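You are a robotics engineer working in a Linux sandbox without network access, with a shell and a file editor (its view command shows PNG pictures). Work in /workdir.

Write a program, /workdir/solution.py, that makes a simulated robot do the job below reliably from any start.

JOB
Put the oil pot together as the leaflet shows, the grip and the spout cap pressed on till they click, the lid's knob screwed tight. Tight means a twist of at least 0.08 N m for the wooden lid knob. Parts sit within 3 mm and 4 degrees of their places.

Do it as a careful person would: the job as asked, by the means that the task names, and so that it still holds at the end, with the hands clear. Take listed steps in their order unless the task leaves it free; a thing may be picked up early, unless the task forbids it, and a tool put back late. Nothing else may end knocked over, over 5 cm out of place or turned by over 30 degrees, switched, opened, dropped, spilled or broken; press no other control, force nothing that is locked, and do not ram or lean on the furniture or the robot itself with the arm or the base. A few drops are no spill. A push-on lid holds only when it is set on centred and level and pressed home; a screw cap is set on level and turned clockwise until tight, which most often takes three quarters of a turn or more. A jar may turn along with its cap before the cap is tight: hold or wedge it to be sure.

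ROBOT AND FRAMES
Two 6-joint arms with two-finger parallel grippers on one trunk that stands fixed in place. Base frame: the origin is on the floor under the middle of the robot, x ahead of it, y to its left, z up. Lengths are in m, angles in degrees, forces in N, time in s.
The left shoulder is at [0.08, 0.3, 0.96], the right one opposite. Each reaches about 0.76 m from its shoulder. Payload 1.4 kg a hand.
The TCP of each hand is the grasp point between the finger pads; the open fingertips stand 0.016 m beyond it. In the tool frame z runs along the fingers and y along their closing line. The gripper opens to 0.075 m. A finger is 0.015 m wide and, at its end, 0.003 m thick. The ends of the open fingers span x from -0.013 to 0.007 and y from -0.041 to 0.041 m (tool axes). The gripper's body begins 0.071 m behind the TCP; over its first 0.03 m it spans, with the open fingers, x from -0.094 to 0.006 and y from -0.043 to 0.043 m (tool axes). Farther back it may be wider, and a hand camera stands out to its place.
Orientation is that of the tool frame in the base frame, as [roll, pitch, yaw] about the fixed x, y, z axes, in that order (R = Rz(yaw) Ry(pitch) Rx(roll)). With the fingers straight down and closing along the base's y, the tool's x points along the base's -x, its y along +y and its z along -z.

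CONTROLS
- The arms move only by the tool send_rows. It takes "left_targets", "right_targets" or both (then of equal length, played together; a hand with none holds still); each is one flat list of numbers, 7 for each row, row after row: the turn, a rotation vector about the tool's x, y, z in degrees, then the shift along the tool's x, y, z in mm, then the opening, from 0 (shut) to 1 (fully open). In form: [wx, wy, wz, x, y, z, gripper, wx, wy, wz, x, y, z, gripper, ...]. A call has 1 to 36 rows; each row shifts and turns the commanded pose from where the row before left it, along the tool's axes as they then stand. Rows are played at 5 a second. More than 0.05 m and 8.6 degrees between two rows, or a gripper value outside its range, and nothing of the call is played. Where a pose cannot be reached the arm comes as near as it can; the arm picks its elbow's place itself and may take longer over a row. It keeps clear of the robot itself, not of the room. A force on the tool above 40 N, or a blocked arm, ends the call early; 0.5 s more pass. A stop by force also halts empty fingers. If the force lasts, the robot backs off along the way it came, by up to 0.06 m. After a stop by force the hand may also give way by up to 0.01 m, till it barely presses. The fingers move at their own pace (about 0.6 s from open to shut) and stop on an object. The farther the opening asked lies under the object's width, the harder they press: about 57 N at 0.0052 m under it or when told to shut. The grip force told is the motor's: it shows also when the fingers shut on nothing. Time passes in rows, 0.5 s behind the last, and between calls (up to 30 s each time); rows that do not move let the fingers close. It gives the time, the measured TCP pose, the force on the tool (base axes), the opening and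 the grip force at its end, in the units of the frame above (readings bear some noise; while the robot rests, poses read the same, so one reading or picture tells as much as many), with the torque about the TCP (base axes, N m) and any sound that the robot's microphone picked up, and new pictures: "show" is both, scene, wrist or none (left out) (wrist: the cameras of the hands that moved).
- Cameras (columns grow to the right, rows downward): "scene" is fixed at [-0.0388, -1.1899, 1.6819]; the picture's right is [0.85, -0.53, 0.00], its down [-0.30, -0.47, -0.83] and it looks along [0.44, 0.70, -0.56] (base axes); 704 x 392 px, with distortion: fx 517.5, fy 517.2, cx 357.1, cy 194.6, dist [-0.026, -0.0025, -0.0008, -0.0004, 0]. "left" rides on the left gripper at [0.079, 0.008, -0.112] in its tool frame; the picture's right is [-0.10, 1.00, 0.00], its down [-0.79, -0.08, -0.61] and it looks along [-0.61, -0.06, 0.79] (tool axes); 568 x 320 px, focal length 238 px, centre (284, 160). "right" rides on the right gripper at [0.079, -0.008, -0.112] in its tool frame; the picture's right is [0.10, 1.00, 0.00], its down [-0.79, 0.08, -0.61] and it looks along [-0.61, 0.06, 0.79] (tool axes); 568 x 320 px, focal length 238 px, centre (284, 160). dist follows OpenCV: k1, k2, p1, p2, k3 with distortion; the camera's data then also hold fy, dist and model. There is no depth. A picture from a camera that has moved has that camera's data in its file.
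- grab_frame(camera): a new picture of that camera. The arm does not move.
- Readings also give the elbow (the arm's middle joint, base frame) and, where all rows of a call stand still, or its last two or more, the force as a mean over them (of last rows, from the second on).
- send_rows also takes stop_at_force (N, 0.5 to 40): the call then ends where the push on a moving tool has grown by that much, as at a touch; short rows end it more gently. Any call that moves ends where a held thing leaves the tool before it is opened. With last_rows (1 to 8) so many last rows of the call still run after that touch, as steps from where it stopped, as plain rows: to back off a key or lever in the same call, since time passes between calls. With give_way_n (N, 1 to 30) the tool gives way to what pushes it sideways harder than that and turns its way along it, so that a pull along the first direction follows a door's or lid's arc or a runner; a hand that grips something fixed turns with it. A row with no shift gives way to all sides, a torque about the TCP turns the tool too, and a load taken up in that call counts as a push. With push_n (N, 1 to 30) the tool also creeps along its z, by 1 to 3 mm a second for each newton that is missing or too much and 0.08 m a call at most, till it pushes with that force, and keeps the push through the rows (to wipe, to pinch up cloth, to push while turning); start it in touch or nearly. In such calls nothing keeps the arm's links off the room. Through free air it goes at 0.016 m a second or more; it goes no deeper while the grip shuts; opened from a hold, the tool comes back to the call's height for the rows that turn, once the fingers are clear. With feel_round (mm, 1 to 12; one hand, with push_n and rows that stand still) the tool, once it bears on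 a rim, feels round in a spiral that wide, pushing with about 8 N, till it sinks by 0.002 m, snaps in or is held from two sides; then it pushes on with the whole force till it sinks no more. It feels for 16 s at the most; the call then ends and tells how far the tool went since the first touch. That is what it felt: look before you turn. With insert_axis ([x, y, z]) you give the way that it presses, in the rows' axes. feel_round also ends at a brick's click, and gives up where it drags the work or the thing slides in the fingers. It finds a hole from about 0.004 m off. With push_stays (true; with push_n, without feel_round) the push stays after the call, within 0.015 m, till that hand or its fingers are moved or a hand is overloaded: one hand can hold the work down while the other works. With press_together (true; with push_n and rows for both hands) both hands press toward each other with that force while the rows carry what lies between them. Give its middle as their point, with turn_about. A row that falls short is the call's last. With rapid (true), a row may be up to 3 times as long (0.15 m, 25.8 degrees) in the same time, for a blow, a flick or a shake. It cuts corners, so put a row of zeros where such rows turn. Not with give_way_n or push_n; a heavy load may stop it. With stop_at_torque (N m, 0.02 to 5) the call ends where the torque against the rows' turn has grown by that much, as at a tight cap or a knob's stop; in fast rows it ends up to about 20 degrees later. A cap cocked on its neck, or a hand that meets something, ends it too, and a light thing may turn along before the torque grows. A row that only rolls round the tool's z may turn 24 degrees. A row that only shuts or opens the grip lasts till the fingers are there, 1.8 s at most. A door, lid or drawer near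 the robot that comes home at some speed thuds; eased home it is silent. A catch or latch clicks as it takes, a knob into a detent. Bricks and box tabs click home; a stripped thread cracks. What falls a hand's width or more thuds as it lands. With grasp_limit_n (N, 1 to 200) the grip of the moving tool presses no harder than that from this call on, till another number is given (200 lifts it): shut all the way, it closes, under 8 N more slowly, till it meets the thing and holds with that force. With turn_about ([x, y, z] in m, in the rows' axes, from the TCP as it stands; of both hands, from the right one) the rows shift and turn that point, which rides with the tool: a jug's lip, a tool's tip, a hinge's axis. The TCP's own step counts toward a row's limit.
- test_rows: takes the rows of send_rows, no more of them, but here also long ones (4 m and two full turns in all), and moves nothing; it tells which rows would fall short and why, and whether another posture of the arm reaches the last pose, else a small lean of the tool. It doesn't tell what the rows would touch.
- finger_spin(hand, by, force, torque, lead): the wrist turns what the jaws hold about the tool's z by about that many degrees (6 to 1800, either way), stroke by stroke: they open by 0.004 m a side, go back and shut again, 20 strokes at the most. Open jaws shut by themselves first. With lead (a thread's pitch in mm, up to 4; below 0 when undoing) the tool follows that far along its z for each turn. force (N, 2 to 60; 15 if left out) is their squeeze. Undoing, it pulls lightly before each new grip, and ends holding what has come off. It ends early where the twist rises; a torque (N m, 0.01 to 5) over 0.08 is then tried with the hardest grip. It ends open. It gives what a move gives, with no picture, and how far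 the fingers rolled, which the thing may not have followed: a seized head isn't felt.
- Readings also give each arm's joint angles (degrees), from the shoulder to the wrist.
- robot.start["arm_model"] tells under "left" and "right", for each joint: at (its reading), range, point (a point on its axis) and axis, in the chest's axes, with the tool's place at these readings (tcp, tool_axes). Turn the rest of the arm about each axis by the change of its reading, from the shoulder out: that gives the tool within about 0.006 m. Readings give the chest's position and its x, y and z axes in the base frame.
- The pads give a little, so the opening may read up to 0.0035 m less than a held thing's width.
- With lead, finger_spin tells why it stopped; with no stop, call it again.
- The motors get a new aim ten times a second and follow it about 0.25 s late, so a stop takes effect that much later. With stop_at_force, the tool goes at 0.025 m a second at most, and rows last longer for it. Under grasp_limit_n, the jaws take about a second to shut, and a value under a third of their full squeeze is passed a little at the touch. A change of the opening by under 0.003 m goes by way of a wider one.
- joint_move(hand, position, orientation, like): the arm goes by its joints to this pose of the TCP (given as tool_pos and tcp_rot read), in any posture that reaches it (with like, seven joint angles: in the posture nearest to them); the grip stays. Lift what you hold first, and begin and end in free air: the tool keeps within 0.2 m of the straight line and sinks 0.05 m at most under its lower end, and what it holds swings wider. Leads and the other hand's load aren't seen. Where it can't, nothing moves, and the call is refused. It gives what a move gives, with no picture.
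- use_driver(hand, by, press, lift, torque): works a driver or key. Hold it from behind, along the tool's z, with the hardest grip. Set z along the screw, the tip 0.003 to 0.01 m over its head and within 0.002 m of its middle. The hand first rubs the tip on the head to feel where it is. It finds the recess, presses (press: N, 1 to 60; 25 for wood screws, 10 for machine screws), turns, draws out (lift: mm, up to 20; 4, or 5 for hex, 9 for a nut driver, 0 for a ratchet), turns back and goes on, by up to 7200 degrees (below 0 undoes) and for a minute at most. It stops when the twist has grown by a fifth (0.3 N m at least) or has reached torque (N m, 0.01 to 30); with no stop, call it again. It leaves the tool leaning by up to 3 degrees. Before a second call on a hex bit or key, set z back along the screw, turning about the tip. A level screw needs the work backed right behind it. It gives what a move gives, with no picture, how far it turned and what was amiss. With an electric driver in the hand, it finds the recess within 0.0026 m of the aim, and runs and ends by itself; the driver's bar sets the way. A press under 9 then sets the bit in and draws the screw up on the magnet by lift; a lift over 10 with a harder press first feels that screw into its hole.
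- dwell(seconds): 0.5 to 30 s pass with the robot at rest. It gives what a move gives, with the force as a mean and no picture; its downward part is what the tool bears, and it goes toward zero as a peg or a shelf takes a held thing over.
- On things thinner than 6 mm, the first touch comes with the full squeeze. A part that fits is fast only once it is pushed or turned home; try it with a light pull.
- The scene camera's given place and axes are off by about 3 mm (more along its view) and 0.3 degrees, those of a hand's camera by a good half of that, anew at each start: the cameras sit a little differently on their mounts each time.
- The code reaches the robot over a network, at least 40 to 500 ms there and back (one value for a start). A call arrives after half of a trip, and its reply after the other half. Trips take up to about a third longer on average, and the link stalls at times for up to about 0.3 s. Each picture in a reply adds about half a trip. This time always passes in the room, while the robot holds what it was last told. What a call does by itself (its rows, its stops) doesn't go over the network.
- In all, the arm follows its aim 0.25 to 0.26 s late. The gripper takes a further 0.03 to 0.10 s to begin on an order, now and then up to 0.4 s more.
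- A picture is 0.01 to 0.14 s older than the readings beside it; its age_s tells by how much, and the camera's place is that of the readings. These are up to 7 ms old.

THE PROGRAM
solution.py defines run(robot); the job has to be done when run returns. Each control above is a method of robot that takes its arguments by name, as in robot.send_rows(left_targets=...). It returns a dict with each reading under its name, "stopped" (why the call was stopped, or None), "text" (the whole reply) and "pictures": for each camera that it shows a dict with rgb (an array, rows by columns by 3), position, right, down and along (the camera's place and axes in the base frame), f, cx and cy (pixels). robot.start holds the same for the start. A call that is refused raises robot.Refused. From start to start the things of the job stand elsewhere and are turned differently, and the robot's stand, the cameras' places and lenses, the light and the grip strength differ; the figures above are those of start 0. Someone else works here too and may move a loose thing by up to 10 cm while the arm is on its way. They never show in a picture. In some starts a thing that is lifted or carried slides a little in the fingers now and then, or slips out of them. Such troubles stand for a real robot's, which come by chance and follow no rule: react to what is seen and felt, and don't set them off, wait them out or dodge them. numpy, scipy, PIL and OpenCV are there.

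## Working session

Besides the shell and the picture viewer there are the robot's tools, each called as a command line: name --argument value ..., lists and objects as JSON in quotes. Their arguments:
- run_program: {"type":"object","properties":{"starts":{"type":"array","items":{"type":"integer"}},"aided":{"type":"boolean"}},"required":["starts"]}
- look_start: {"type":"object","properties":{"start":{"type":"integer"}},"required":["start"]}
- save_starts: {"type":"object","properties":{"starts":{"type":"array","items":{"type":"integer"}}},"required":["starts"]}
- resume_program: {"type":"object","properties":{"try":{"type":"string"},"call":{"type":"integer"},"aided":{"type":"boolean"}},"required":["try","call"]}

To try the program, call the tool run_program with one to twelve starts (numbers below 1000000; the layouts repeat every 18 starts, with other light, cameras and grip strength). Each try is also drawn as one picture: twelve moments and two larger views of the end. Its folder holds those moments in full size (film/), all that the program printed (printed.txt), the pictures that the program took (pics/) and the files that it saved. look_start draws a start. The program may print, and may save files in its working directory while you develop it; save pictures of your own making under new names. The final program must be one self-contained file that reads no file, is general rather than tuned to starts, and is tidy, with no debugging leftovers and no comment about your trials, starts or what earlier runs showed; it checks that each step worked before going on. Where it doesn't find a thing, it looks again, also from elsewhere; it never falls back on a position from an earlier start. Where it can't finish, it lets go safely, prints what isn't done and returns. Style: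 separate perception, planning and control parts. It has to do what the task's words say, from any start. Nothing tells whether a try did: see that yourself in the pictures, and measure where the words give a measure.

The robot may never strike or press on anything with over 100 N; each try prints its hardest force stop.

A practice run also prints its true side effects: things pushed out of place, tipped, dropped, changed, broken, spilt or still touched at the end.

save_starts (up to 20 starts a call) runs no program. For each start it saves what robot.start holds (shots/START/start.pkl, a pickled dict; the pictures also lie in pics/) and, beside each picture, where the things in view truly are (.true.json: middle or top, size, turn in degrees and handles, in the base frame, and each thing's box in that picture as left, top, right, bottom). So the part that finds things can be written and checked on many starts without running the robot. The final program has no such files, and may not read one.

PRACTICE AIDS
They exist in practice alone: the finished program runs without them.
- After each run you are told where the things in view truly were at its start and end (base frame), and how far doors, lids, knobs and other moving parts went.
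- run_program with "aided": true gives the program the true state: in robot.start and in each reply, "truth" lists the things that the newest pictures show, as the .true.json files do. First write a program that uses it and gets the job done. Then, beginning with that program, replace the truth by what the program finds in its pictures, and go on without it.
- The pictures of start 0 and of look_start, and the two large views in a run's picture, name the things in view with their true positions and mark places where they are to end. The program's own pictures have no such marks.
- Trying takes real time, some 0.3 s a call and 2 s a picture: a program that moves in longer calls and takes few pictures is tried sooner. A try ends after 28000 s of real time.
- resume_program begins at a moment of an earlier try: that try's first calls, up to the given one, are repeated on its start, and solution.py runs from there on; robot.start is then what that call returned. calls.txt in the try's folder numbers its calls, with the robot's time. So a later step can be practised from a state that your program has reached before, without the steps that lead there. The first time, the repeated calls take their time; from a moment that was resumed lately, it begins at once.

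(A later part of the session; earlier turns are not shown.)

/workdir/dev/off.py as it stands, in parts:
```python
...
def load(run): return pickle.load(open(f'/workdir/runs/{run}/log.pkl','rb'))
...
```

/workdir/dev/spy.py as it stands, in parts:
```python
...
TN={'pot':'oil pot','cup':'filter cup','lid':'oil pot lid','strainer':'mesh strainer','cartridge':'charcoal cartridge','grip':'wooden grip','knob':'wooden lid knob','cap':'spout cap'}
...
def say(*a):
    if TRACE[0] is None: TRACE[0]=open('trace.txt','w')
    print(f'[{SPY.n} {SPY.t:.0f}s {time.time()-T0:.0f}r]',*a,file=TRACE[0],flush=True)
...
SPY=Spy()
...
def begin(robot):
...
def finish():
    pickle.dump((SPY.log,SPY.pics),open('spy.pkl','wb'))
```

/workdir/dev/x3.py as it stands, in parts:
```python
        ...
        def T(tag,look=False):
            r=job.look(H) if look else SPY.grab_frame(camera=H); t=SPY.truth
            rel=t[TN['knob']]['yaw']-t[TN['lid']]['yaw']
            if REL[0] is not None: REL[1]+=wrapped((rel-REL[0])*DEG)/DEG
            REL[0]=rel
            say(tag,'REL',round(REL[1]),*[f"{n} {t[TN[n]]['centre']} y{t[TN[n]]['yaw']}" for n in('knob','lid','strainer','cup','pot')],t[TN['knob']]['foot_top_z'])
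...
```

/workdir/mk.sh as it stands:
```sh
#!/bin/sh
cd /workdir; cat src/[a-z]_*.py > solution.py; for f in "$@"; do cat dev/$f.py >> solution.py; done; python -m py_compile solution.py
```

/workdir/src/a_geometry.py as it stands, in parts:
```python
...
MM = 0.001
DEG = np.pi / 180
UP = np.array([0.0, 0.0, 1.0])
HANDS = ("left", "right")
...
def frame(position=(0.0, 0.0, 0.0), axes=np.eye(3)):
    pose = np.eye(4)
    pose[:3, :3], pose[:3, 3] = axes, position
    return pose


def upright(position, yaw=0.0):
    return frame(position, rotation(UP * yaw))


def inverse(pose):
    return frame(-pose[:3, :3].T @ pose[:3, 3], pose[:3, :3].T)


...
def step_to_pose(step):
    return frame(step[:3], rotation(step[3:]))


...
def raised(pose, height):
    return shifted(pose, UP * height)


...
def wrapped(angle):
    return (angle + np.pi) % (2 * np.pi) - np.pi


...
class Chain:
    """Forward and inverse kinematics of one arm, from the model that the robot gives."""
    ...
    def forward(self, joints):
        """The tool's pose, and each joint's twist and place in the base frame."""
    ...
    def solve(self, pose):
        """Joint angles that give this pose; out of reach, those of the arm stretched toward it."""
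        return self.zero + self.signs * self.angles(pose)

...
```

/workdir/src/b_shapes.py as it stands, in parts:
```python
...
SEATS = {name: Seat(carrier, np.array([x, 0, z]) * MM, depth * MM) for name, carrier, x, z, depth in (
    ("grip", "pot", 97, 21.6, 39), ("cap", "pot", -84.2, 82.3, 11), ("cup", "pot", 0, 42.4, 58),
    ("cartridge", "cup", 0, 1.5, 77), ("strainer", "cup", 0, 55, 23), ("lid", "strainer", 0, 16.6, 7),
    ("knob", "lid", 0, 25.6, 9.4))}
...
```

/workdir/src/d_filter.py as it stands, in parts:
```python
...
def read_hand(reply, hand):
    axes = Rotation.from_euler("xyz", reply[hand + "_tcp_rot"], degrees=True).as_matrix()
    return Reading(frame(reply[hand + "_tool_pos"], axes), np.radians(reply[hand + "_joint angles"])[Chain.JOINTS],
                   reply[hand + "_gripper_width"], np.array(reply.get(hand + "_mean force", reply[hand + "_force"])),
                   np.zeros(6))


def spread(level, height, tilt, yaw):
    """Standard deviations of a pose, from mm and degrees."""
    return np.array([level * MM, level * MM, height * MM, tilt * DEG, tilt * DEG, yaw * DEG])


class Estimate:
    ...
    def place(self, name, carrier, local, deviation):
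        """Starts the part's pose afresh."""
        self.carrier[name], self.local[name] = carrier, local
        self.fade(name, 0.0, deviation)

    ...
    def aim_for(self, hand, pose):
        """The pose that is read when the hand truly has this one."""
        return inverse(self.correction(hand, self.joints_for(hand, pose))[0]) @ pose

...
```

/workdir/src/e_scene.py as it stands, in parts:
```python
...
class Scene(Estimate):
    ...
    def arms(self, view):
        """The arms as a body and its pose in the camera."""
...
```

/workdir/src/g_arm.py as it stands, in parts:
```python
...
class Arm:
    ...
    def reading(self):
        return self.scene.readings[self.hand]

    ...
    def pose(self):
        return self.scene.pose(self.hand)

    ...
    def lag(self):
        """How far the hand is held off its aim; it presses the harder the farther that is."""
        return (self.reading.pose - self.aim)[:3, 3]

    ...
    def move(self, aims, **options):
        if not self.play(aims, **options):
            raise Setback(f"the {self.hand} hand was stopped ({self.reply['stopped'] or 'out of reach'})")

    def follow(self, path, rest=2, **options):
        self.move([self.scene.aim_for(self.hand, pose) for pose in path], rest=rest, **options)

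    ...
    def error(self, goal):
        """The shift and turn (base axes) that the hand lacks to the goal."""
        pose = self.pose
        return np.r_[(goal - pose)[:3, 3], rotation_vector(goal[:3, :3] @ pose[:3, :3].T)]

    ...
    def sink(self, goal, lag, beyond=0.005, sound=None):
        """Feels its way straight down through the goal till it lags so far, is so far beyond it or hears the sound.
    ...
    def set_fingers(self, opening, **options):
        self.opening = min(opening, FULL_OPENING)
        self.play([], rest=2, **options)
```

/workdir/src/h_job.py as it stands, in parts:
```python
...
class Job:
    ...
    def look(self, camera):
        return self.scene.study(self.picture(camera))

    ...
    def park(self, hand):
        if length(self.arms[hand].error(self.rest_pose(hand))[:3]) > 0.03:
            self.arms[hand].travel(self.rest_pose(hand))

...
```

resume_program --try "009_start1" --call 270 --aided true

```text
start 1: the program ran to its end; ended at 616 s after 55 calls; force stops 0; side effects: op knob is still touched; picture: runs/011_start1/film.png
truly, at the start (base frame, m): oil pot middle [0.496, 0.007, 0.838], turned -91.0 degrees; filter cup middle [0.508, 0.208, 0.827], turned -91.0 degrees; charcoal cartridge middle [0.411, -0.347, 0.809], turned -106.0 degrees; mesh strainer middle [0.49, -0.191, 0.8], turned -91.0 degrees; oil pot lid middle [0.408, 0.4, 0.805], turned -101.0 degrees; wooden lid knob middle [0.378, -0.249, 0.801], turned 36.0 degrees; wooden grip middle [0.362, 0.077, 0.821], turned 93.0 degrees; spout cap middle [0.393, 0.019, 0.797], turned -51.0 degrees; chilli middle [0.645, -0.3, 0.813], turned -96.0 degrees; chilli middle [0.685, -0.3, 0.812], turned -82.0 degrees; green prep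 board middle [0.466, 0.014, 0.784], turned -91.0 degrees; garlic bulb middle [0.75, -0.25, 0.828], turned -90.0 degrees; wooden board middle [0.75, -0.295, 0.791], turned 0.0 degrees; oil pot leaflet middle [0.715, -0.005, 0.9], turned -90.0 degrees; dry goods cupboard door middle [0.369, -0.246, 0.448], turned to 0.0 degrees (shut 0.0, open 108.0); ginger root middle [0.84, -0.295, 0.816], turned -70.0 degrees
truly, at the end (base frame, m): oil pot middle [0.492, 0.011, 0.838], turned -89.0 degrees; filter cup middle [0.493, 0.019, 0.871], turned -113.0 degrees; mesh strainer middle [0.481, 0.016, 0.9], turned -85.0 degrees; oil pot lid middle [0.495, 0.016, 0.926], turned -147.0 degrees; wooden lid knob middle [0.495, 0.017, 0.948], turned 162.0 degrees; wooden grip middle [0.494, -0.079, 0.843], turned 65.0 degrees; spout cap middle [0.49, 0.101, 0.879], turned -74.0 degrees; green prep board middle [0.466, 0.014, 0.784], turned -91.0 degrees; oil pot leaflet middle [0.715, -0.005, 0.9], turned -90.0 degrees; white bowl with a dark rim middle [0.68, 0.25, 0.81], turned -90.0 degrees; chip of garlic middle [0.711, 0.259, 0.795], turned -121.0 degrees; piece of spring onion middle [0.701, 0.273, 0.793], turned 90.0 degrees; chilli middle [0.645, -0.3, 0.813], turned -96.0 degrees; garlic bulb middle [0.75, -0.25, 0.828], turned -90.0 degrees; chilli middle [0.685, -0.3, 0.812], turned -82.0 degrees; right knob of the stove middle [0.625, 0.6, 0.832], turned to 0.0 degrees (shut 0.0, open 160.0)
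truly, parts that move: dry goods cupboard door turns from 0 (shut) to 108 (open) degrees: 0 at the start, 0 to 0 on the way, 0 at the end; top drawer slides from 0 (shut) to 475 (open) mm: 0 at the start, 0 to 0 on the way, 0 at the end; second drawer slides from 0 (shut) to 475 (open) mm: 0 at the start, 0 to 0 on the way, 0 at the end; right knob of the stove turns from 0 (shut) to 160 (open) degrees: 0 at the start, 0 to 0 on the way, 0 at the end
Traceback (most recent call last):
  File "solution.py", line 1690, in run
    arm.ease(); sc.place('knob','lid',frame(SEATS['knob'].foot+UP*MM),spread(0.3,1,0.3,1)); arm.set_fingers(0.05)
    ~~~~~~~~^^
  File "solution.py", line 1391, in ease
    self.rise(self.lag[2] - 2 * MM)
    ~~~~~~~~~^^^^^^^^^^^^^^^^^^^^^^
  File "solution.py", line 1360, in rise
    self.nudge(np.r_[UP * height, 0, 0, 0], rest=1)
    ~~~~~~~~~~^^^^^^^^^^^^^^^^^^^^^^^^^^^^^^^^^^^^^
  File "solution.py", line 1617, in g
    r=f(self,*a,**k)
  File "solution.py", line 1357, in nudge
    self.move([self.aim @ change], stride=stride, **options)
    ~~~~~~~~~^^^^^^^^^^^^^^^^^^^^^^^^^^^^^^^^^^^^^^^^^^^^^^^
  File "solution.py", line 1321, in move
    raise Setback(f"the {self.hand} hand was stopped ({self.reply['stopped'] or 'out of reach'})")
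<run_path>.Setback: the right hand was stopped (out of reach)
```

```bash
cd /workdir; grep -v "fingers\|settle" $(ls -d runs/* | tail -1)/trace.txt | cut -c1-480
```

```text
[278 543s 22r]   sink 2.6 -0.3,0.5,8.2 L3 F4 | -0.7,1.0,3.8 L2 F0 | 0.9,1.2,3.3 L4 F3 | 0.8,1.0,3.1 L6 F4 | 1.0,0.9,2.8 L7 F4 | 1.6,0.2,2.1 L10 F-2 | 1.8,0.1,2.6 L13 F5
[279 543s 23r] sunk REL 0 knob [0.493, 0.018, 0.948] y63.0 lid [0.493, 0.018, 0.924] y-148.0 strainer [0.478, 0.017, 0.9] y-88.0 cup [0.491, 0.017, 0.871] y-112.0 pot [0.491, 0.01, 0.838] y-88.0 [0.935, 0.961]
[280 548s 38r]   travel left [285.5 382.1 999.2] q [-18.  -3. 102.  74.  90.  -2.] err [-1.6  1.7  0.9  0.6  0.2  0.3]
[285 555s 69r] -15: 1.1,0.6,-1.3 r0.6,-1.5,0.5 L5,6,27 F1 M0.01 | -30: 0.0,2.3,-1.2 r0.1,-1.4,0.7 L4,8,28 F8 M0.10 | -45: 1.0,1.5,-0.7 r-0.2,-0.9,0.8 L5,8,29 F7 M0.14 | -55: 1.4,1.2,-1.4 r-0.3,-0.9,1.2 L6,9,28 F2 M0.08
[286 555s 72r] stroke 0 w 32.2 REL -54 knob [0.494, 0.018, 0.948] y9.0 lid [0.494, 0.018, 0.924] y-148.0 strainer [0.479, 0.018, 0.9] y-88.0 cup [0.491, 0.017, 0.871] y-112.0 pot [0.492, 0.01, 0.838] y-88.0 [0.935, 0.961]
[290 565s 91r] look 0 right pot?.22/6/.0/.0/-1 cup+.89/50/.5/.1/4 stra?.21/26/1.0/.0/-1 knob+.84/83/1.0/1.0/2 lid+.75/143/.9/1.0/3
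[290 565s 91r] back REL -55 knob [0.491, 0.017, 0.948] y8.0 lid [0.491, 0.017, 0.924] y-148.0 strainer [0.478, 0.016, 0.9] y-88.0 cup [0.491, 0.017, 0.871] y-112.0 pot [0.492, 0.01, 0.838] y-88.0 [0.935, 0.961]
[290 565s 91r] knob on lid [-0.2  0.1 27.9 -0.1 -0.1  0. ] lag [0.4 1.5 2.2]
[305 585s 142r] 35: 1.0,3.6,-2.8 r1.3,-1.5,0.7 L1,5,27 F8 M0.07 | 20: 2.0,4.3,-3.2 r0.5,-1.4,1.0 L3,8,27 F9 M0.15 | 5: 1.9,3.0,-3.2 r-0.1,-1.1,1.0 L3,8,28 F7 M0.09 | -10: 2.0,2.6,-4.0 r-0.3,-1.0,0.9 L4,10,27 F1 M0.13 | -25: 1.5,2.2,-4.0 r-0.5,-1.1,1.2 L5,10,28 F2 M0.07 | -40: 1.4,2.8,-3.7 r-0.4,-0.7,1.3 L5,12,28 F2 M0.10 | -55: 2.2,1.4,-3.8 r-0.3,-0.7,1.3 L7,12,28 F2 M0.12
[306 585s 144r] stroke 1 w 32.3 REL -156 knob [0.495, 0.019, 0.948] y-94.0 lid [0.495, 0.019, 0.925] y-149.0 strainer [0.481, 0.019, 0.9] y-88.0 cup [0.492, 0.019, 0.871] y-113.0 pot [0.492, 0.01, 0.838] y-89.0 [0.935, 0.961]
[310 595s 159r] look 1 right cup+.91/49/1.0/.2/5 stra?.50/77/1.0/.1/-1 knob+.93/94/1.0/1.0/0 lid+.74/141/1.0/1.0/6
[310 595s 159r] back REL -158 knob [0.492, 0.016, 0.948] y-95.0 lid [0.492, 0.016, 0.924] y-148.0 strainer [0.479, 0.016, 0.9] y-87.0 cup [0.492, 0.019, 0.871] y-113.0 pot [0.492, 0.01, 0.838] y-89.0 [0.935, 0.961]
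[310 595s 159r] knob on lid [-0.1  0.1 27.5 -0.  -0.1  0. ] lag [0.8 1.9 2.4]
[323 614s 200r] 35: 2.5,4.4,-2.5 r2.0,-1.6,0.6 L3,7,27 F4 M0.09 | 20: 1.7,3.5,-2.1 r0.8,-1.6,0.8 L3,9,28 F6 M0.14 | 5: 1.8,1.9,-2.4 r-0.2,-1.2,1.0 L4,9,28 F3 M0.08 | -10: 1.1,1.7,-2.1 r-0.6,-1.0,0.7 L4,9,28 F10 M0.17 | -25: 0.1,1.3,-2.9 r-0.7,-0.7,1.2 L4,10,27 F4 M0.11 | -40: -0.5,1.5,-2.9 r-0.6,-0.5,1.4 L3,11,28 F3 M0.09 | -55: -0.1,1.1,-2.9 r-0.5,-0.2,1.4 L3,11,28 F1 M0.12
[324 614s 202r] stroke 2 w 32.1 REL -259 knob [0.495, 0.02, 0.948] y163.0 lid [0.495, 0.02, 0.925] y-149.0 strainer [0.481, 0.019, 0.9] y-86.0 cup [0.493, 0.019, 0.871] y-113.0 pot [0.492, 0.011, 0.838] y-89.0 [0.934, 0.961]
[325 614s 207r]   TEXT {} None right hand out of reach, approached as far as the arm can: row 4 (row 4: joint 4 at its end (1 is at the shoulder); short by 0.004 m and 0.0 degrees)
[325 616s 207r] Traceback (most recent call last):
  File "solution.py", line 1690, in run
    ~~~~~~~~^^
  File "solution.py", line 1391, in ease
    self.rise(self.lag[2] - 2 * MM)
    ~~~~~~~~~^^^^^^^^^^^^^^^^^^^^^^
  File "solution.py", line 1360, in rise
    self.nudge(np.r_[UP * height, 0, 0, 0], rest=1)
    ~~~~~~~~~~^^^^^^^^^^^^^^^^^^^^^^^^^^^^^^^^^^^^^
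  File "solution.py", line 1617, in g
    r=f(self,*a,**k)
  File "solution.py", line 1357, in nudge
    self.move([self.aim @ change], stride=stride, **options)
    ~~~~~~~~~^^^^^^^^^^^^^^^^^^^^^^^^^^^^^^^^^^^^^^^^^^^^^^^
  File "solution.py", line 1321, in move
    raise Setback(f"the {self.hand} hand was stopped ({self.reply['stopped'] or 'out of reach'})")
<run_path>.Setback: the right hand was stopped (out of reach)
```

```bash
cd /workdir && cat > dev/stiff.py <<'EOF'
exec(open('/workdir/dev/off.py').read())
def series(run,ck=None):
    L,P=pickle.load(open(f'/workdir/runs/{run}/spy.pkl','rb'))
    S=L[0]; aim={h:read_hand(S,h).pose for h in HANDS}
    if ck: c=pickle.load(open(ck,'rb')); S=c['start']; aim={h:c['arms'][h][0] for h in HANDS}
    C={h:Chain(S,h) for h in HANDS}; out=[]
    for r in L[1:]:
        if r['call']!='send_rows': continue
        h='left' if 'left_targets' in r['args'] else 'right'
        for row in np.reshape(r['args'][h+'_targets'],(-1,7)): aim[h]=aim[h]@step_to_pose(np.r_[row[3:6]*MM,row[:3]*DEG])
        if 'out of reach' in r['text'] or r['stopped']: break
        rd=read_hand(r,h); T,J,_=C[h].forward(rd.joints); F=np.array(r[h+'_force']); M=np.array(r[h+'_moment'])
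        out.append(dict(n=r['n'],h=h,dq=C[h].solve(rd.pose)-C[h].solve(aim[h]),tau=J.T@np.r_[F,M+np.cross(T[:3,3],F)],F=F,M=M,lever=J.T@np.r_[UP,np.cross(T[:3,3],UP)],J=J,q=rd.joints,T=T))
    return out
if __name__=='__main__':
    D=series('009_start1')+series('011_start1','/workdir/runs/009_start1/ck_knob_over.pkl')
    dq=np.array([d['dq'] for d in D]); tau=np.array([d['tau'] for d in D])
    for i in range(6): print(i,np.corrcoef(dq[:,i],tau[:,i])[0,1].round(2),np.polyfit(dq[:,i],tau[:,i],1),'sd dq',(dq[:,i].std()/DEG).round(2),'sd tau',tau[:,i].std().round(3))
    for d in D[-46:]: print(d['n'],d['dq']/DEG,d['tau'],d['F'],d['M'],d['lever'][1:5])
EOF
export OMP_NUM_THREADS=1; python dev/stiff.py
```

```text
0 0.08 [7.65 0.01] sd dq 0.19 sd tau 0.315
1 0.44 [42.33 -0.17] sd dq 0.7 sd tau 1.179
2 0.25 [29.62 -0.09] sd dq 0.78 sd tau 1.599
3 -0.26 [-31.49   0.08] sd dq 0.58 sd tau 1.23
4 0.33 [6.04 0.  ] sd dq 0.36 sd tau 0.114
5 0.42 [11.09 -0.01] sd dq 0.27 sd tau 0.122
275 [ 0.14  0.28 -1.51  0.72 -0.1   0.4 ] [ 0.11 -1.61 -2.25 -1.39 -0.09  0.05] [4.1 3.3 3.5] [-0.03  0.15  0.01] [-0.51 -0.36 -0.11 -0.  ]
276 [ 0.11  0.03 -1.31  0.32 -0.14  0.46] [-0.16 -1.74 -1.86 -0.94 -0.04  0.08] [2.6 1.6 3.7] [ 0.01  0.17 -0.02] [-0.51 -0.36 -0.11 -0.  ]
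277 [-0.02 -0.33 -1.07 -0.   -0.25  0.45] [0.08 0.96 3.27 2.73 0.03 0.08] [-9.8 -6.8 -2.2] [ 0.04 -0.1  -0.13] [-0.51 -0.36 -0.11 -0.  ]
278 [ 0.06 -0.71 -1.08 -0.11 -0.17  0.47] [ 0.06 -2.36 -2.56 -1.28 -0.06  0.05] [3.3 2.6 5.1] [-0.09  0.19  0.  ] [-0.51 -0.36 -0.11 -0.  ]
280 [ 0.06  0.17  0.07 -0.27 -0.64 -0.17] [-0.02 -0.18 -0.83 -0.58  0.   -0.05] [2.2 1.  1.2] [-0.03 -0.02 -0.04] [-0.22 -0.24  0.01  0.  ]
281 [ 0.17 -1.94 -1.58  0.11 -0.07  0.58] [-0.69 -3.02 -2.46 -0.97  0.2  -0.03] [ 1.7 -0.3  5.9] [ 0.01 -0.01 -0.02] [-0.51 -0.37 -0.12 -0.  ]
282 [ 0.02 -2.   -1.57 -0.1  -0.5  -0.13] [ 0.11 -0.99  1.91  2.26  0.03 -0.1 ] [-10.   -7.3   1.3] [ 0.18 -0.22  0.01] [-0.51 -0.36 -0.11  0.01]
283 [ 0.35 -2.32 -1.03 -0.93 -0.07 -0.35] [ 0.34 -3.9  -3.41 -1.57 -0.04  0.1 ] [2.4 2.4 7.5] [0.12 0.   0.1 ] [-0.51 -0.35 -0.1   0.03]
284 [ 0.37 -2.17 -1.44 -0.94  0.17 -0.51] [ 0.31 -3.68 -3.65 -2.14  0.06  0.18] [5.1 4.3 7.1] [0.09 0.   0.14] [-0.51 -0.33 -0.08  0.04]
285 [ 0.44 -2.53 -0.52 -2.07  0.49 -1.02] [-0.58 -0.78  1.16  2.18  0.39 -0.54] [-6.6 -6.6  1.8] [-0.19  0.05  0.08] [-0.51 -0.31 -0.07  0.05]
287 [ 0.46 -1.36  1.68 -2.33  0.54  0.22] [-0.43  1.16  1.5   1.58  0.08 -0.2 ] [-5.  -4.8 -2.7] [ 0.06 -0.18 -0.01] [-0.51 -0.29 -0.05  0.05]
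288 [ 0.47 -1.05  1.29 -1.15  0.54  0.2 ] [ 0.09  0.04  0.17  0.26 -0.01  0.05] [-1.4 -0.7 -0.3] [ 0.05 -0.1  -0.07] [-0.51 -0.28 -0.05  0.05]
289 [ 0.19 -0.06 -0.34 -0.09  0.2   0.24] [ 0.24 -0.44 -0.42 -0.25 -0.08 -0.03] [0.5 0.9 0.9] [-0.04 -0.01  0.01] [-0.51 -0.31 -0.06 -0.05]
290 [ 0.17 -0.07 -0.3  -0.1   0.19  0.21] [-0.02 -0.7  -0.69 -0.43  0.   -0.05] [1.2 0.9 1.4] [-0.05 -0.03 -0.03] [-0.51 -0.31 -0.06 -0.05]
291 [ 0.24 -0.13  0.29 -0.31  0.46  0.35] [-0.62 -0.1  -0.69 -0.82  0.2  -0.12] [3.6 1.2 0.3] [-0.03  0.04 -0.02] [-0.51 -0.31 -0.06 -0.05]
292 [ 0.08  0.41 -1.7   0.98  0.08  0.14] [ 1.68  2.2   3.72  3.47 -0.29  0.61] [-13.2  -5.3  -4.6] [-0.03 -0.07 -0.11] [-0.51 -0.31 -0.06 -0.05]
293 [ 0.09  0.72 -0.56  0.48  0.09  0.01] [-0.14 -1.32 -1.78 -1.42 -0.09 -0.19] [4.7 3.  2.6] [0.01 0.03 0.02] [-0.5  -0.31 -0.06 -0.05]
294 [ 0.04  1.01 -1.3   0.81 -0.03 -0.11] [-0.56 -1.   -1.98 -1.95  0.1  -0.34] [6.9 3.6 1.9] [ 0.03 -0.04  0.03] [-0.51 -0.31 -0.06 -0.05]
295 [-0.04  1.34 -1.83  1.05 -0.12 -0.21] [-0.27  0.42  0.12 -0.12  0.11 -0.  ] [ 0.9  0.1 -0.8] [ 0.    0.02 -0.03] [-0.51 -0.31 -0.06 -0.05]
296 [-0.1   1.11 -1.4   1.   -0.3  -0.27] [-0.53 -0.83 -1.17 -0.96  0.08 -0.19] [3.7 1.3 1.7] [0.   0.03 0.06] [-0.5  -0.31 -0.06 -0.05]
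297 [ 0.    0.57 -0.45  0.24 -0.03  0.06] [-0.34 -0.49 -0.88 -0.79  0.04 -0.11] [3.1 1.4 1.1] [-0.01  0.06  0.02] [-0.51 -0.31 -0.06 -0.05]
298 [-0.05 -1.72 -2.    1.24 -1.04  0.78] [-0.45 -3.76 -2.75 -0.74 -0.28  0.09] [2.7 0.8 8.4] [-0.23  0.44  0.05] [-0.51 -0.32 -0.07 -0.05]
299 [-0.12 -1.52 -2.46  1.43 -1.76 -0.17] [-0.63 -4.14 -3.38 -1.41 -0.12 -0.18] [2.9 0.5 8. ] [ 0.08 -0.04  0.07] [-0.51 -0.34 -0.09 -0.04]
300 [ 0.02 -1.47 -2.48  0.87 -1.68 -0.19] [ 0.23 -4.49 -3.49 -1.33 -0.29 -0.15] [1.1 1.  8.6] [ 0.07 -0.09  0.15] [-0.51 -0.36 -0.1  -0.02]
301 [ 0.14 -1.54 -2.4   0.55 -1.3  -0.26] [-0.02 -3.74 -2.82 -1.03 -0.02 -0.12] [0.6 0.2 7.1] [ 0.02 -0.13  0.09] [-0.51 -0.36 -0.11 -0.01]
302 [ 0.3  -1.68 -1.94 -0.29 -0.79 -0.34] [ 0.89 -0.93  2.18  2.55 -0.19 -0.19] [-11.5  -6.9   1.4] [ 0.05 -0.22  0.13] [-0.51 -0.36 -0.11  0.01]
303 [ 0.53 -1.91 -1.55 -1.02 -0.22 -0.87] [ 0.12 -0.95  1.69  2.29  0.19 -0.37] [-8.8 -6.6  2. ] [-0.17 -0.05  0.07] [-0.51 -0.35 -0.1   0.02]
304 [ 0.67 -1.73 -2.   -1.14  0.06 -1.  ] [ 0.28 -1.17  1.32  2.18  0.26 -0.48] [-8.6 -6.2  2.3] [-0.19 -0.16  0.1 ] [-0.51 -0.34 -0.09  0.03]
305 [ 0.67 -1.58 -2.34 -1.46  0.57 -1.09] [ 0.17 -0.83  1.09  2.11  0.16 -0.55] [-7.2 -5.4  2. ] [-0.21  0.07  0.12] [-0.51 -0.31 -0.07  0.05]
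307 [ 0.48  0.49 -1.97 -1.14  0.19 -0.05] [ 0.99 -1.71 -2.3  -2.42 -0.17  0.33] [6.5 7.1 3.4] [0.01 0.   0.09] [-0.51 -0.29 -0.06  0.05]
308 [ 0.5   1.96 -4.45  1.89  0.22  0.23] [-0.19  0.72  0.92  0.95 -0.02 -0.14] [-3.  -2.8 -1.6] [ 0.06 -0.06  0.02] [-0.51 -0.28 -0.05  0.05]
309 [ 0.23  0.05 -0.58 -0.07  0.39  0.42] [ 0.17  0.01  0.26  0.32 -0.03  0.04] [-1.4 -0.6 -0.1] [-0.01 -0.04 -0.01] [-0.51 -0.31 -0.07 -0.05]
310 [ 0.23  0.05 -0.58 -0.07  0.39  0.42] [ 0.28 -0.2  -0.12 -0.04 -0.07  0.  ] [-0.4  0.4  0.3] [ 0.   -0.06 -0.02] [-0.51 -0.31 -0.06 -0.05]
311 [ 0.18  0.24 -1.23  0.5   0.38  0.1 ] [ 0.67  0.77  1.39  1.3  -0.12  0.24] [-5.  -1.9 -1.6] [-0.02 -0.03 -0.06] [-0.51 -0.31 -0.06 -0.05]
312 [ 0.17  0.83 -1.84  1.3   0.38  0.02] [ 1.53  2.81  4.62  4.11 -0.15  0.6 ] [-15.3  -7.3  -5.8] [-0.03 -0.16 -0.06] [-0.5  -0.31 -0.06 -0.05]
313 [ 0.18  0.85 -1.53  0.96  0.33 -0.12] [ 0.43  1.15  1.43  1.07 -0.01  0.14] [-3.9 -1.8 -2.4] [ 0.01 -0.06 -0.01] [-0.51 -0.31 -0.06 -0.05]
314 [ 0.11  1.1  -1.9   1.17  0.32 -0.29] [ 0.52  0.58  1.07  1.   -0.1   0.18] [-3.9 -1.5 -1.2] [-0.01 -0.03 -0.04] [-0.51 -0.31 -0.06 -0.05]
315 [ 0.08  0.08 -0.38  0.    0.17  0.08] [ 0.54 -0.29  0.17  0.4  -0.16  0.07] [-2.2 -0.3  0.5] [-0.02 -0.05 -0.01] [-0.51 -0.31 -0.06 -0.05]
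316 [-0.03 -1.39 -2.67  1.54 -0.92  0.93] [-0.3  -4.03 -2.82 -0.75 -0.27  0.12] [1.8 0.8 8.6] [-0.2   0.25 -0.08] [-0.51 -0.32 -0.07 -0.05]
317 [-0.07 -1.44 -2.35  0.59 -1.85  0.14] [-0.13 -1.93  0.03  1.04 -0.24  0.08] [-5.1 -4.3  3.6] [ 0.11 -0.03  0.09] [-0.51 -0.34 -0.09 -0.04]
318 [ 0.05 -1.83 -1.79 -0.11 -1.71  0.04] [ 0.16 -3.33 -2.19 -0.54 -0.32 -0.04] [-0.6 -0.4  6.5] [0.1  0.05 0.14] [-0.51 -0.36 -0.11 -0.02]
319 [ 0.1  -1.75 -1.93 -0.12 -1.35 -0.28] [ 0.19 -1.9   0.56  1.39 -0.09 -0.06] [-7.4 -5.3  3.2] [ 0.11 -0.22  0.08] [-0.51 -0.36 -0.11 -0.01]
320 [ 0.39 -1.85 -1.84 -0.36 -0.48 -0.18] [ 0.58 -4.65 -4.87 -2.5  -0.19 -0.04] [5.7 5.3 9.6] [-0.13  0.2   0.17] [-0.51 -0.36 -0.11  0.01]
321 [ 0.57 -2.11 -1.17 -1.1  -0.19 -0.83] [ 0.29 -1.85 -0.01  1.03  0.12 -0.29] [-4.9 -3.3  3.8] [-0.18  0.    0.11] [-0.51 -0.35 -0.1   0.02]
322 [ 0.8  -2.36 -0.84 -1.52  0.25 -1.  ] [ 0.29 -1.45  0.55  1.58  0.2  -0.42] [-6.1 -4.2  3.2] [-0.26  0.04  0.09] [-0.51 -0.34 -0.09  0.03]
323 [ 0.87 -1.89 -1.91 -0.96  0.55 -0.98] [-1.02 -0.11  2.45  3.63  0.46 -0.83] [-10.5 -10.7   0.6] [-0.22  0.11  0.12] [-0.52 -0.31 -0.06  0.05]
```

```bash
cd /workdir && cat > /tmp/a.py <<'EOF'
exec(open('/workdir/dev/stiff.py').read().split('if __name__')[0])
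for run,a,b in (('009_start1',80,87),('009_start4',90,98),('009_start11',88,95)):
    for d in series(run):
        if a<=d['n']<=b: print(d['n'],d['dq']/DEG,d['F'],d['M'],d['lever'][1:5])
EOF
export OMP_NUM_THREADS=1; python /tmp/a.py; cat > dev/x3.py <<'EOF'
def about(tool,centre,a): return frame(centre)@upright((0,0,0),a)@frame(-centre)@tool
def run(robot):
    job=begin(robot); sc=job.scene
    try:
        tool,cams=job.extra; arm=job.arms[cams[0]]; H=arm.hand; ch=sc.chains[H]
        REL=[None,0]
        def T(tag,look=False):
            r=job.look(H) if look else SPY.grab_frame(camera=H); t=SPY.truth
            rel=t[TN['knob']]['yaw']-t[TN['lid']]['yaw']
            if REL[0] is not None: REL[1]+=wrapped((rel-REL[0])*DEG)/DEG
            REL[0]=rel
            say(tag,'REL',round(REL[1]),*[f"{n[:3]} {(np.array(t[TN[n]]['centre'])*1000).round().astype(int)} y{t[TN[n]]['yaw']:.0f}" for n in('lid','strainer','cup','pot')],t[TN['knob']]['foot_top_z'],t[TN['knob']]['centre'][2])
        def pressed(pose,F):
            aim=sc.aim_for(H,pose); q=ch.solve(aim); P,J,_=ch.forward(q)
            return ch.forward(q-F*(J.T@np.r_[UP,np.cross(c,UP)])/np.array([80,80,80,40,10,10]))[0]@inverse(P)@aim
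        def st(g): return '%.1f,%.1f,%.1f r%.1f,%.1f,%.1f L%.0f F%.0f M%.2f q56 %.2f %.2f'%(*-arm.error(g)/U,arm.lag[2]*1000,arm.reading.force[2],SPY.last[H+'_moment'][2],*((ch.solve(arm.reading.pose)-ch.solve(arm.aim))/DEG)[4:])
        h=arm.sink(tool,0.008); T('sunk'); job.park(cams[1])
        a=0; c=sc.pose('knob')[:3,3]; forces=[2,2,2,2,2,5,10,10,15]
        for stroke,F in enumerate(forces):
            out=[]; p0=about(arm.pose,c,-a*DEG); p0[:3,:3]=tool[:3,:3]; lo=-45 if F<6 else -30
            arm.move([pressed(about(p0,c,a*DEG),F)],stride=0.01); out.append(st(about(p0,c,a*DEG)))
            if F>3: say('press',F,out.pop())
            while a>lo+1:
                d=min(90 if F<3 else 15,a-lo)
                arm.move([pressed(about(p0,c,b*DEG),F) for b in np.arange(a-7.5,a-d-1,-7.5)]); a-=d
                out.append(f'{a}: '+st(about(p0,c,a*DEG)))
                if F>3: T(out.pop())
            if F<3: T(' | '.join(out))
            arm.move([pressed(about(p0,c,a*DEG),0.5)],stride=0.01)
            sc.place('knob','lid',frame(SEATS['knob'].foot+UP*MM),spread(0.3,1,0.3,1)); arm.set_fingers(0.05)
            if stroke==len(forces)-1: break
            hi=45 if forces[stroke+1]<6 else 30
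            arm.follow([raised(about(tool,c,b*DEG),0.002) for b in np.arange(a+7.5,hi+1,7.5)],rest=1); a=hi
            say('  back',st(raised(about(tool,c,a*DEG),0.002)))
            arm.set_fingers(0.0,grasp_limit_n=40)
        arm.follow([raised(about(tool,c,a*DEG),0.025)])
    except Exception: traceback.print_exc(); say(traceback.format_exc())
    finish()
EOF
./mk.sh spy x3
```

```text
80 [ 0.34 -0.65 -0.28 -1.08  0.05 -0.11] [-6.2  3.7  1.5] [-0.15 -0.02 -0.1 ] [-0.45 -0.34 -0.11  0.  ]
81 [ 0.12 -0.98 -0.4  -0.97 -0.07 -0.14] [ 0.7 -1.   3.2] [0.02 0.02 0.02] [-0.45 -0.34 -0.11  0.  ]
82 [ 0.08 -1.25 -0.51 -0.85 -0.12  0.06] [-4.8  1.   1.7] [ 0.   -0.09  0.01] [-0.45 -0.34 -0.11  0.  ]
83 [ 0.17 -1.49 -0.7  -0.73  0.    0.01] [0.9 0.3 5. ] [-0.03  0.    0.03] [-0.45 -0.34 -0.11  0.  ]
84 [ 0.17 -1.78 -0.81 -0.64  0.    0.02] [-2.3  0.9  6.7] [-0.04  0.13  0.01] [-0.45 -0.34 -0.11  0.  ]
85 [-0.03 -2.03 -0.97 -0.48 -0.18  0.04] [-8.8  2.8  4.7] [ 0.07 -0.21  0.04] [-0.45 -0.34 -0.11  0.  ]
86 [-0.04 -2.27 -1.2  -0.25 -0.16 -0.02] [-2.4  0.   8.8] [0.   0.01 0.02] [-0.45 -0.34 -0.11  0.  ]
87 [-0.01 -2.47 -1.28 -0.1  -0.1  -0.07] [-2.1 -0.3 10.7] [ 0.    0.13 -0.01] [-0.45 -0.34 -0.11  0.  ]
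90 [ 0.03 -2.6  -0.55 -1.46  0.32 -0.01] [ 1.5 -0.1  8. ] [ 0.09 -0.07  0.04] [-0.5  -0.3  -0.05  0.  ]
91 [-0.16 -2.55 -0.78 -1.62  0.24 -0.08] [-11.5  -3.    3.5] [ 0.02 -0.24 -0.08] [-0.5  -0.3  -0.05  0.  ]
92 [ 0.03 -2.41 -1.24 -1.42  0.31  0.01] [-6.7 -2.9  5.6] [ 0.03 -0.21  0.  ] [-0.5  -0.3  -0.04  0.  ]
93 [-0.04 -2.62 -0.89 -2.24  0.32 -0.06] [1.8 0.2 7.4] [ 0.1  -0.12  0.01] [-0.5  -0.3  -0.05  0.  ]
94 [-0.03 -2.68 -1.11 -1.99  0.36 -0.04] [-1.4 -1.1  6.9] [ 0.02 -0.17  0.  ] [-0.5  -0.3  -0.04  0.  ]
95 [ 0.03 -2.77 -1.28 -2.07  0.33  0.03] [8.8 2.3 8. ] [ 0.02 -0.1   0.03] [-0.5  -0.3  -0.04  0.  ]
96 [-0.01 -3.02 -0.98 -2.77  0.34 -0.01] [10.1  2.8  9.3] [ 0.04 -0.03  0.04] [-0.5  -0.3  -0.05  0.  ]
97 [-0.08 -3.09 -1.18 -2.61  0.34 -0.07] [ 1.6 -0.3  8. ] [-0.01 -0.18  0.03] [-0.5  -0.3  -0.04  0.  ]
98 [-0.11 -3.17 -1.21 -2.65  0.18 -0.01] [-0.6  0.5  9.5] [ 0.07 -0.22 -0.01] [-0.5  -0.3  -0.04  0.  ]
88 [ 0.15 -1.37 -0.68 -1.17 -0.01  0.32] [-3.1  1.3  2.5] [-0.09 -0.02 -0.04] [-0.51 -0.33 -0.08  0.01]
89 [-0.   -1.68 -0.65 -1.32 -0.07  0.22] [ 7.7 -3.1  7.6] [0.01 0.12 0.05] [-0.51 -0.33 -0.08  0.  ]
90 [ 0.06 -1.78 -0.92 -1.21 -0.12  0.28] [ 0.8 -0.7  5.7] [-0.01  0.06  0.  ] [-0.51 -0.33 -0.08  0.  ]
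91 [ 0.15 -1.89 -1.11 -1.09  0.09  0.3 ] [-7.5  3.4  3.1] [-0.03 -0.05  0.04] [-0.51 -0.33 -0.08  0.01]
92 [ 0.12 -2.1  -1.15 -1.19  0.01  0.29] [ 0.6 -0.8  6.4] [0.   0.1  0.01] [-0.51 -0.33 -0.08  0.01]
93 [ 0.05 -2.05 -1.68 -0.77 -0.06  0.32] [1.  0.3 5.6] [-0.05  0.05 -0.01] [-0.51 -0.33 -0.08  0.  ]
94 [ 0.09 -2.36 -1.41 -1.15  0.05  0.38] [ 2.7 -0.6  8.2] [-0.03  0.07  0.04] [-0.51 -0.33 -0.08  0.  ]
95 [ 0.24 -2.71 -0.95 -1.63  0.1   0.44] [-2.   1.8  5.1] [-0.04  0.07 -0.07] [-0.51 -0.33 -0.08  0.01]
```

resume_program --try "009_start1" --call 270 --aided true

```text
start 1: the program ran to its end; ended at 685 s after 99 calls; force stops 0; side effects: none; picture: runs/012_start1/film.png
truly, at the start (base frame, m): oil pot middle [0.496, 0.007, 0.838], turned -91.0 degrees; filter cup middle [0.508, 0.208, 0.827], turned -91.0 degrees; charcoal cartridge middle [0.411, -0.347, 0.809], turned -106.0 degrees; mesh strainer middle [0.49, -0.191, 0.8], turned -91.0 degrees; oil pot lid middle [0.408, 0.4, 0.805], turned -101.0 degrees; wooden lid knob middle [0.378, -0.249, 0.801], turned 36.0 degrees; wooden grip middle [0.362, 0.077, 0.821], turned 93.0 degrees; spout cap middle [0.393, 0.019, 0.797], turned -51.0 degrees; chilli middle [0.645, -0.3, 0.813], turned -96.0 degrees; chilli middle [0.685, -0.3, 0.812], turned -82.0 degrees; green prep board middle [0.466, 0.014, 0.784], turned -91.0 degrees; garlic bulb middle [0.75, -0.25, 0.828], turned -90.0 degrees; wooden board middle [0.75, -0.295, 0.791], turned 0.0 degrees; oil pot leaflet middle [0.715, -0.005, 0.9], turned -90.0 degrees; dry goods cupboard door middle [0.369, -0.246, 0.448], turned to 0.0 degrees (shut 0.0, open 108.0); ginger root middle [0.84, -0.295, 0.816], turned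 -70.0 degrees
truly, at the end (base frame, m): oil pot middle [0.493, 0.011, 0.838], turned -89.0 degrees; filter cup middle [0.492, 0.019, 0.871], turned -112.0 degrees; mesh strainer middle [0.48, 0.022, 0.9], turned -97.0 degrees; oil pot lid middle [0.493, 0.021, 0.924], turned 179.0 degrees; wooden lid knob middle [0.493, 0.021, 0.946], turned 112.0 degrees; wooden grip middle [0.495, -0.079, 0.843], turned 65.0 degrees; spout cap middle [0.491, 0.102, 0.879], turned -74.0 degrees; green prep board middle [0.466, 0.014, 0.784], turned -91.0 degrees; oil pot leaflet middle [0.715, -0.005, 0.9], turned -90.0 degrees; white bowl with a dark rim middle [0.68, 0.25, 0.81], turned -90.0 degrees; top drawer middle [0.571, 0.182, 0.672], slid to 0.0 (shut 0.0, open 0.475); chilli middle [0.645, -0.3, 0.813], turned -96.0 degrees; garlic bulb middle [0.75, -0.25, 0.828], turned -90.0 degrees; chilli middle [0.685, -0.3, 0.812], turned -82.0 degrees; right knob of the stove middle [0.625, 0.6, 0.832], turned to 0.0 degrees (shut 0.0, open 160.0)
truly, parts that move: dry goods cupboard door turns from 0 (shut) to 108 (open) degrees: 0 at the start, 0 to 0 on the way, 0 at the end; top drawer slides from 0 (shut) to 475 (open) mm: 0 at the start, 0 to 0 on the way, 0 at the end; second drawer slides from 0 (shut) to 475 (open) mm: 0 at the start, 0 to 0 on the way, 0 at the end; right knob of the stove turns from 0 (shut) to 160 (open) degrees: 0 at the start, 0 to 0 on the way, 0 at the end
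```

```bash
cd /workdir; grep -v "fingers\|settle" $(ls -d runs/* | tail -1)/trace.txt | cut -c1-480
```

```text
[277 541s 16r]   sink 2.6 -0.0,-0.2,7.6 L2 F2 | 0.2,0.3,4.0 L2 F1 | 1.2,0.9,3.2 L3 F2 | 0.4,1.2,3.1 L5 F3 | 0.7,1.0,3.0 L7 F3 | 1.7,0.3,2.6 L10 F-2
[278 541s 18r] sunk REL 0 lid [493  18 925] y-148 str [478  17 900] y-88 cup [491  17 871] y-112 pot [491  10 838] y-88 [0.935, 0.961] 0.948
[279 547s 30r]   travel left [285.5 382.1 999.2] q [-18.  -3. 103.  73.  90.  -2.] err [-2.5  1.5  2.2  0.5  0.2  0.5]
[282 550s 40r] 0.9,0.3,0.6 r0.0,0.0,-0.1 L11 F0 M0.01 q56 -0.08 0.07 | -45: 0.2,2.2,0.2 r0.5,-0.1,0.5 L10 F-2 M0.12 q56 0.05 -0.35 REL -43 lid [494  19 925] y-150 str [479  18 900] y-89 cup [491  17 871] y-112 pot [491  10 838] y-88 [0.935, 0.962] 0.949
[285 557s 48r]   back -1.2,1.3,2.1 r0.1,-0.3,0.1 L2 F-4 M-0.02 q56 0.10 0.05
[289 564s 66r] -0.2,0.6,-1.2 r-0.2,0.1,0.1 L8 F0 M0.12 q56 -0.42 -0.07 | -45: -0.8,1.2,-1.8 r0.0,0.6,0.7 L8 F-1 M0.08 q56 -0.10 -0.48 REL -122 lid [494  18 924] y-160 str [479  19 900] y-91 cup [491  17 871] y-112 pot [491  10 838] y-88 [0.935, 0.961] 0.948
[292 570s 74r]   back -1.7,2.0,1.4 r-0.1,-0.1,-0.2 L1 F-6 M0.03 q56 0.28 0.51
[296 577s 93r] 0.3,0.8,-0.2 r0.1,-0.1,0.0 L10 F4 M-0.02 q56 -0.52 0.03 | -45: -0.8,2.2,-1.8 r-0.0,0.4,0.9 L8 F0 M0.15 q56 0.01 -0.63 REL -208 lid [494  19 924] y-164 str [479  19 900] y-93 cup [491  17 871] y-112 pot [491  10 838] y-88 [0.934, 0.961] 0.948
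[299 584s 103r]   back -1.4,1.1,1.6 r0.0,-0.2,-0.1 L2 F-1 M-0.03 q56 0.23 0.31
[303 590s 119r] -0.3,-0.0,-1.1 r-0.1,0.3,0.0 L9 F-0 M0.06 q56 -0.61 -0.04 | -45: -2.1,1.6,-1.7 r0.2,0.3,0.7 L8 F-0 M0.15 q56 0.02 -0.44 REL -290 lid [494  18 925] y-171 str [479  20 900] y-96 cup [491  17 871] y-112 pot [491  10 838] y-88 [0.934, 0.96] 0.947
[306 597s 126r]   back -1.0,2.3,1.2 r-0.1,-0.1,0.0 L1 F-4 M-0.12 q56 0.22 0.23
[310 603s 148r] 0.2,0.6,0.0 r-0.0,0.1,0.0 L10 F5 M0.06 q56 -0.52 0.04 | -45: -0.7,1.1,-1.9 r0.3,0.2,0.7 L8 F1 M0.11 q56 -0.09 -0.54 REL -374 lid [493  19 925] y-177 str [479  20 900] y-97 cup [491  17 871] y-112 pot [491  10 838] y-88 [0.934, 0.96] 0.947
[313 610s 158r]   back -0.7,2.3,2.3 r-0.0,-0.3,-0.3 L2 F-0 M-0.02 q56 0.39 0.55
[315 613s 166r] press 5 0.4,0.4,-0.8 r-0.1,-0.2,0.2 L23 F6 M0.00 q56 -1.22 -0.27
[317 614s 173r] 30: 0.7,1.3,-1.6 r-0.2,-0.1,0.5 L23 F7 M0.06 q56 -0.93 -0.47 REL -387 lid [493  20 925] y-178 str [478  21 901] y-97 cup [491  17 871] y-112 pot [492  10 838] y-88 [0.934, 0.96] 0.947
[319 616s 181r] 15: -0.0,0.9,-1.3 r-0.0,-0.2,0.7 L24 F9 M0.11 q56 -0.67 -0.60 REL -402 lid [493  20 924] y-178 str [479  21 900] y-97 cup [491  17 871] y-112 pot [492  10 838] y-88 [0.934, 0.96] 0.947
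[321 618s 190r] 0: -1.1,1.8,-1.7 r-0.2,0.1,0.5 L24 F6 M0.13 q56 -0.03 -0.24 REL -417 lid [493  20 924] y-178 str [479  21 900] y-97 cup [491  17 871] y-112 pot [492  10 838] y-88 [0.934, 0.96] 0.947
[323 620s 199r] -15: -0.5,1.1,-2.4 r-0.2,0.2,0.7 L23 F-0 M-0.06 q56 0.16 -0.48 REL -432 lid [493  20 924] y-178 str [479  21 900] y-97 cup [491  17 871] y-112 pot [492  10 838] y-88 [0.934, 0.96] 0.947
[325 622s 207r] -30: -1.2,2.5,-1.7 r-0.0,0.4,0.7 L24 F8 M0.10 q56 0.42 -0.30 REL -447 lid [493  20 924] y-178 str [479  21 900] y-97 cup [491  17 871] y-112 pot [492  10 838] y-88 [0.934, 0.96] 0.947
[327 624s 214r] -45: -1.3,2.6,-2.4 r0.0,0.2,1.3 L22 F0 M0.10 q56 0.68 -1.05 REL -461 lid [493  20 925] y-178 str [479  21 900] y-97 cup [491  17 871] y-112 pot [492  10 838] y-88 [0.934, 0.96] 0.947
[330 631s 226r]   back -2.0,1.8,0.7 r-0.0,-0.1,0.0 L1 F-5 M-0.06 q56 0.15 0.22
[332 635s 233r] press 10 0.1,-0.5,-2.5 r-0.2,0.1,-0.0 L47 F12 M0.01 q56 -1.61 -0.14
[334 637s 240r] 15: -1.3,0.1,-3.1 r0.1,0.4,0.5 L47 F6 M0.10 q56 -1.40 -0.38 REL -475 lid [491  21 924] y-179 str [478  21 900] y-97 cup [491  18 871] y-112 pot [492  10 838] y-89 [0.934, 0.96] 0.947
[336 639s 247r] 0: -2.0,0.6,-3.2 r-0.1,0.6,0.4 L47 F11 M0.11 q56 -0.38 -0.23 REL -490 lid [492  21 924] y-179 str [478  21 900] y-97 cup [491  18 871] y-112 pot [492  10 838] y-89 [0.934, 0.96] 0.947
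[338 640s 253r] -15: -2.4,0.1,-3.3 r-0.0,0.6,0.8 L47 F6 M0.16 q56 0.24 -0.52 REL -505 lid [492  21 924] y-179 str [478  21 900] y-97 cup [492  18 871] y-112 pot [492  11 838] y-89 [0.934, 0.96] 0.947
[340 642s 260r] -30: -3.2,1.6,-3.4 r-0.1,1.0,0.9 L46 F6 M0.10 q56 1.01 -0.45 REL -520 lid [492  21 924] y-179 str [479  21 900] y-97 cup [492  18 871] y-112 pot [492  11 838] y-89 [0.934, 0.96] 0.947
[343 649s 271r]   back -1.4,2.1,1.4 r0.0,-0.2,-0.2 L1 F-1 M-0.01 q56 0.31 0.47
[345 653s 279r] press 10 -0.1,-0.3,-2.9 r-0.2,0.1,-0.4 L46 F8 M0.05 q56 -1.41 0.24
[347 654s 284r] 15: -1.5,-0.0,-2.8 r-0.2,0.4,0.6 L47 F12 M0.11 q56 -1.19 -0.57 REL -534 lid [491  21 924] y-180 str [479  22 900] y-97 cup [492  18 871] y-112 pot [492  11 838] y-89 [0.934, 0.96] 0.947
[349 656s 291r] 0: -2.8,0.3,-3.3 r-0.2,0.7,0.6 L47 F8 M0.09 q56 -0.40 -0.35 REL -549 lid [491  22 924] y-180 str [479  22 900] y-97 cup [492  18 871] y-112 pot [492  11 838] y-89 [0.933, 0.96] 0.947
[351 658s 298r] -15: -3.6,0.9,-3.2 r0.0,0.5,1.0 L47 F12 M0.09 q56 0.22 -0.57 REL -564 lid [491  22 924] y-180 str [479  22 900] y-97 cup [492  18 871] y-112 pot [492  11 838] y-89 [0.933, 0.96] 0.946
[353 660s 304r] -30: -3.7,1.3,-3.7 r-0.1,1.2,1.1 L46 F6 M0.07 q56 0.65 -0.65 REL -579 lid [492  22 924] y-180 str [479  22 900] y-97 cup [492  18 871] y-112 pot [492  11 838] y-89 [0.933, 0.959] 0.946
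[356 667s 317r]   back -1.0,2.2,1.5 r-0.2,-0.3,0.1 L2 F-1 M-0.04 q56 0.39 0.11
[358 671s 328r] press 15 -0.3,-0.3,-4.5 r-0.5,0.2,-0.3 L68 F14 M0.10 q56 -2.26 0.08
[360 673s 335r] 15: -1.1,1.2,-4.6 r-0.2,0.7,0.3 L69 F16 M0.11 q56 -1.61 -0.15 REL -594 lid [492  22 924] y180 str [479  22 900] y-97 cup [492  18 871] y-112 pot [492  11 838] y-89 [0.933, 0.959] 0.946
[362 675s 343r] 0: -2.2,1.8,-4.8 r-0.1,0.8,0.4 L70 F17 M0.12 q56 -0.40 -0.06 REL -608 lid [492  22 924] y179 str [479  22 900] y-97 cup [492  18 871] y-112 pot [493  11 838] y-89 [0.933, 0.959] 0.946
[364 676s 353r] -15: -3.3,2.7,-5.2 r-0.0,0.9,1.0 L69 F13 M0.14 q56 0.52 -0.44 REL -623 lid [493  22 924] y179 str [479  22 900] y-97 cup [492  19 871] y-112 pot [493  11 838] y-89 [0.933, 0.959] 0.946
[366 678s 362r] -30: -3.4,3.0,-5.5 r0.2,0.9,1.1 L68 F13 M0.07 q56 1.65 -0.50 REL -637 lid [493  22 924] y179 str [480  22 900] y-97 cup [492  19 871] y-112 pot [493  11 838] y-89 [0.933, 0.959] 0.946
```

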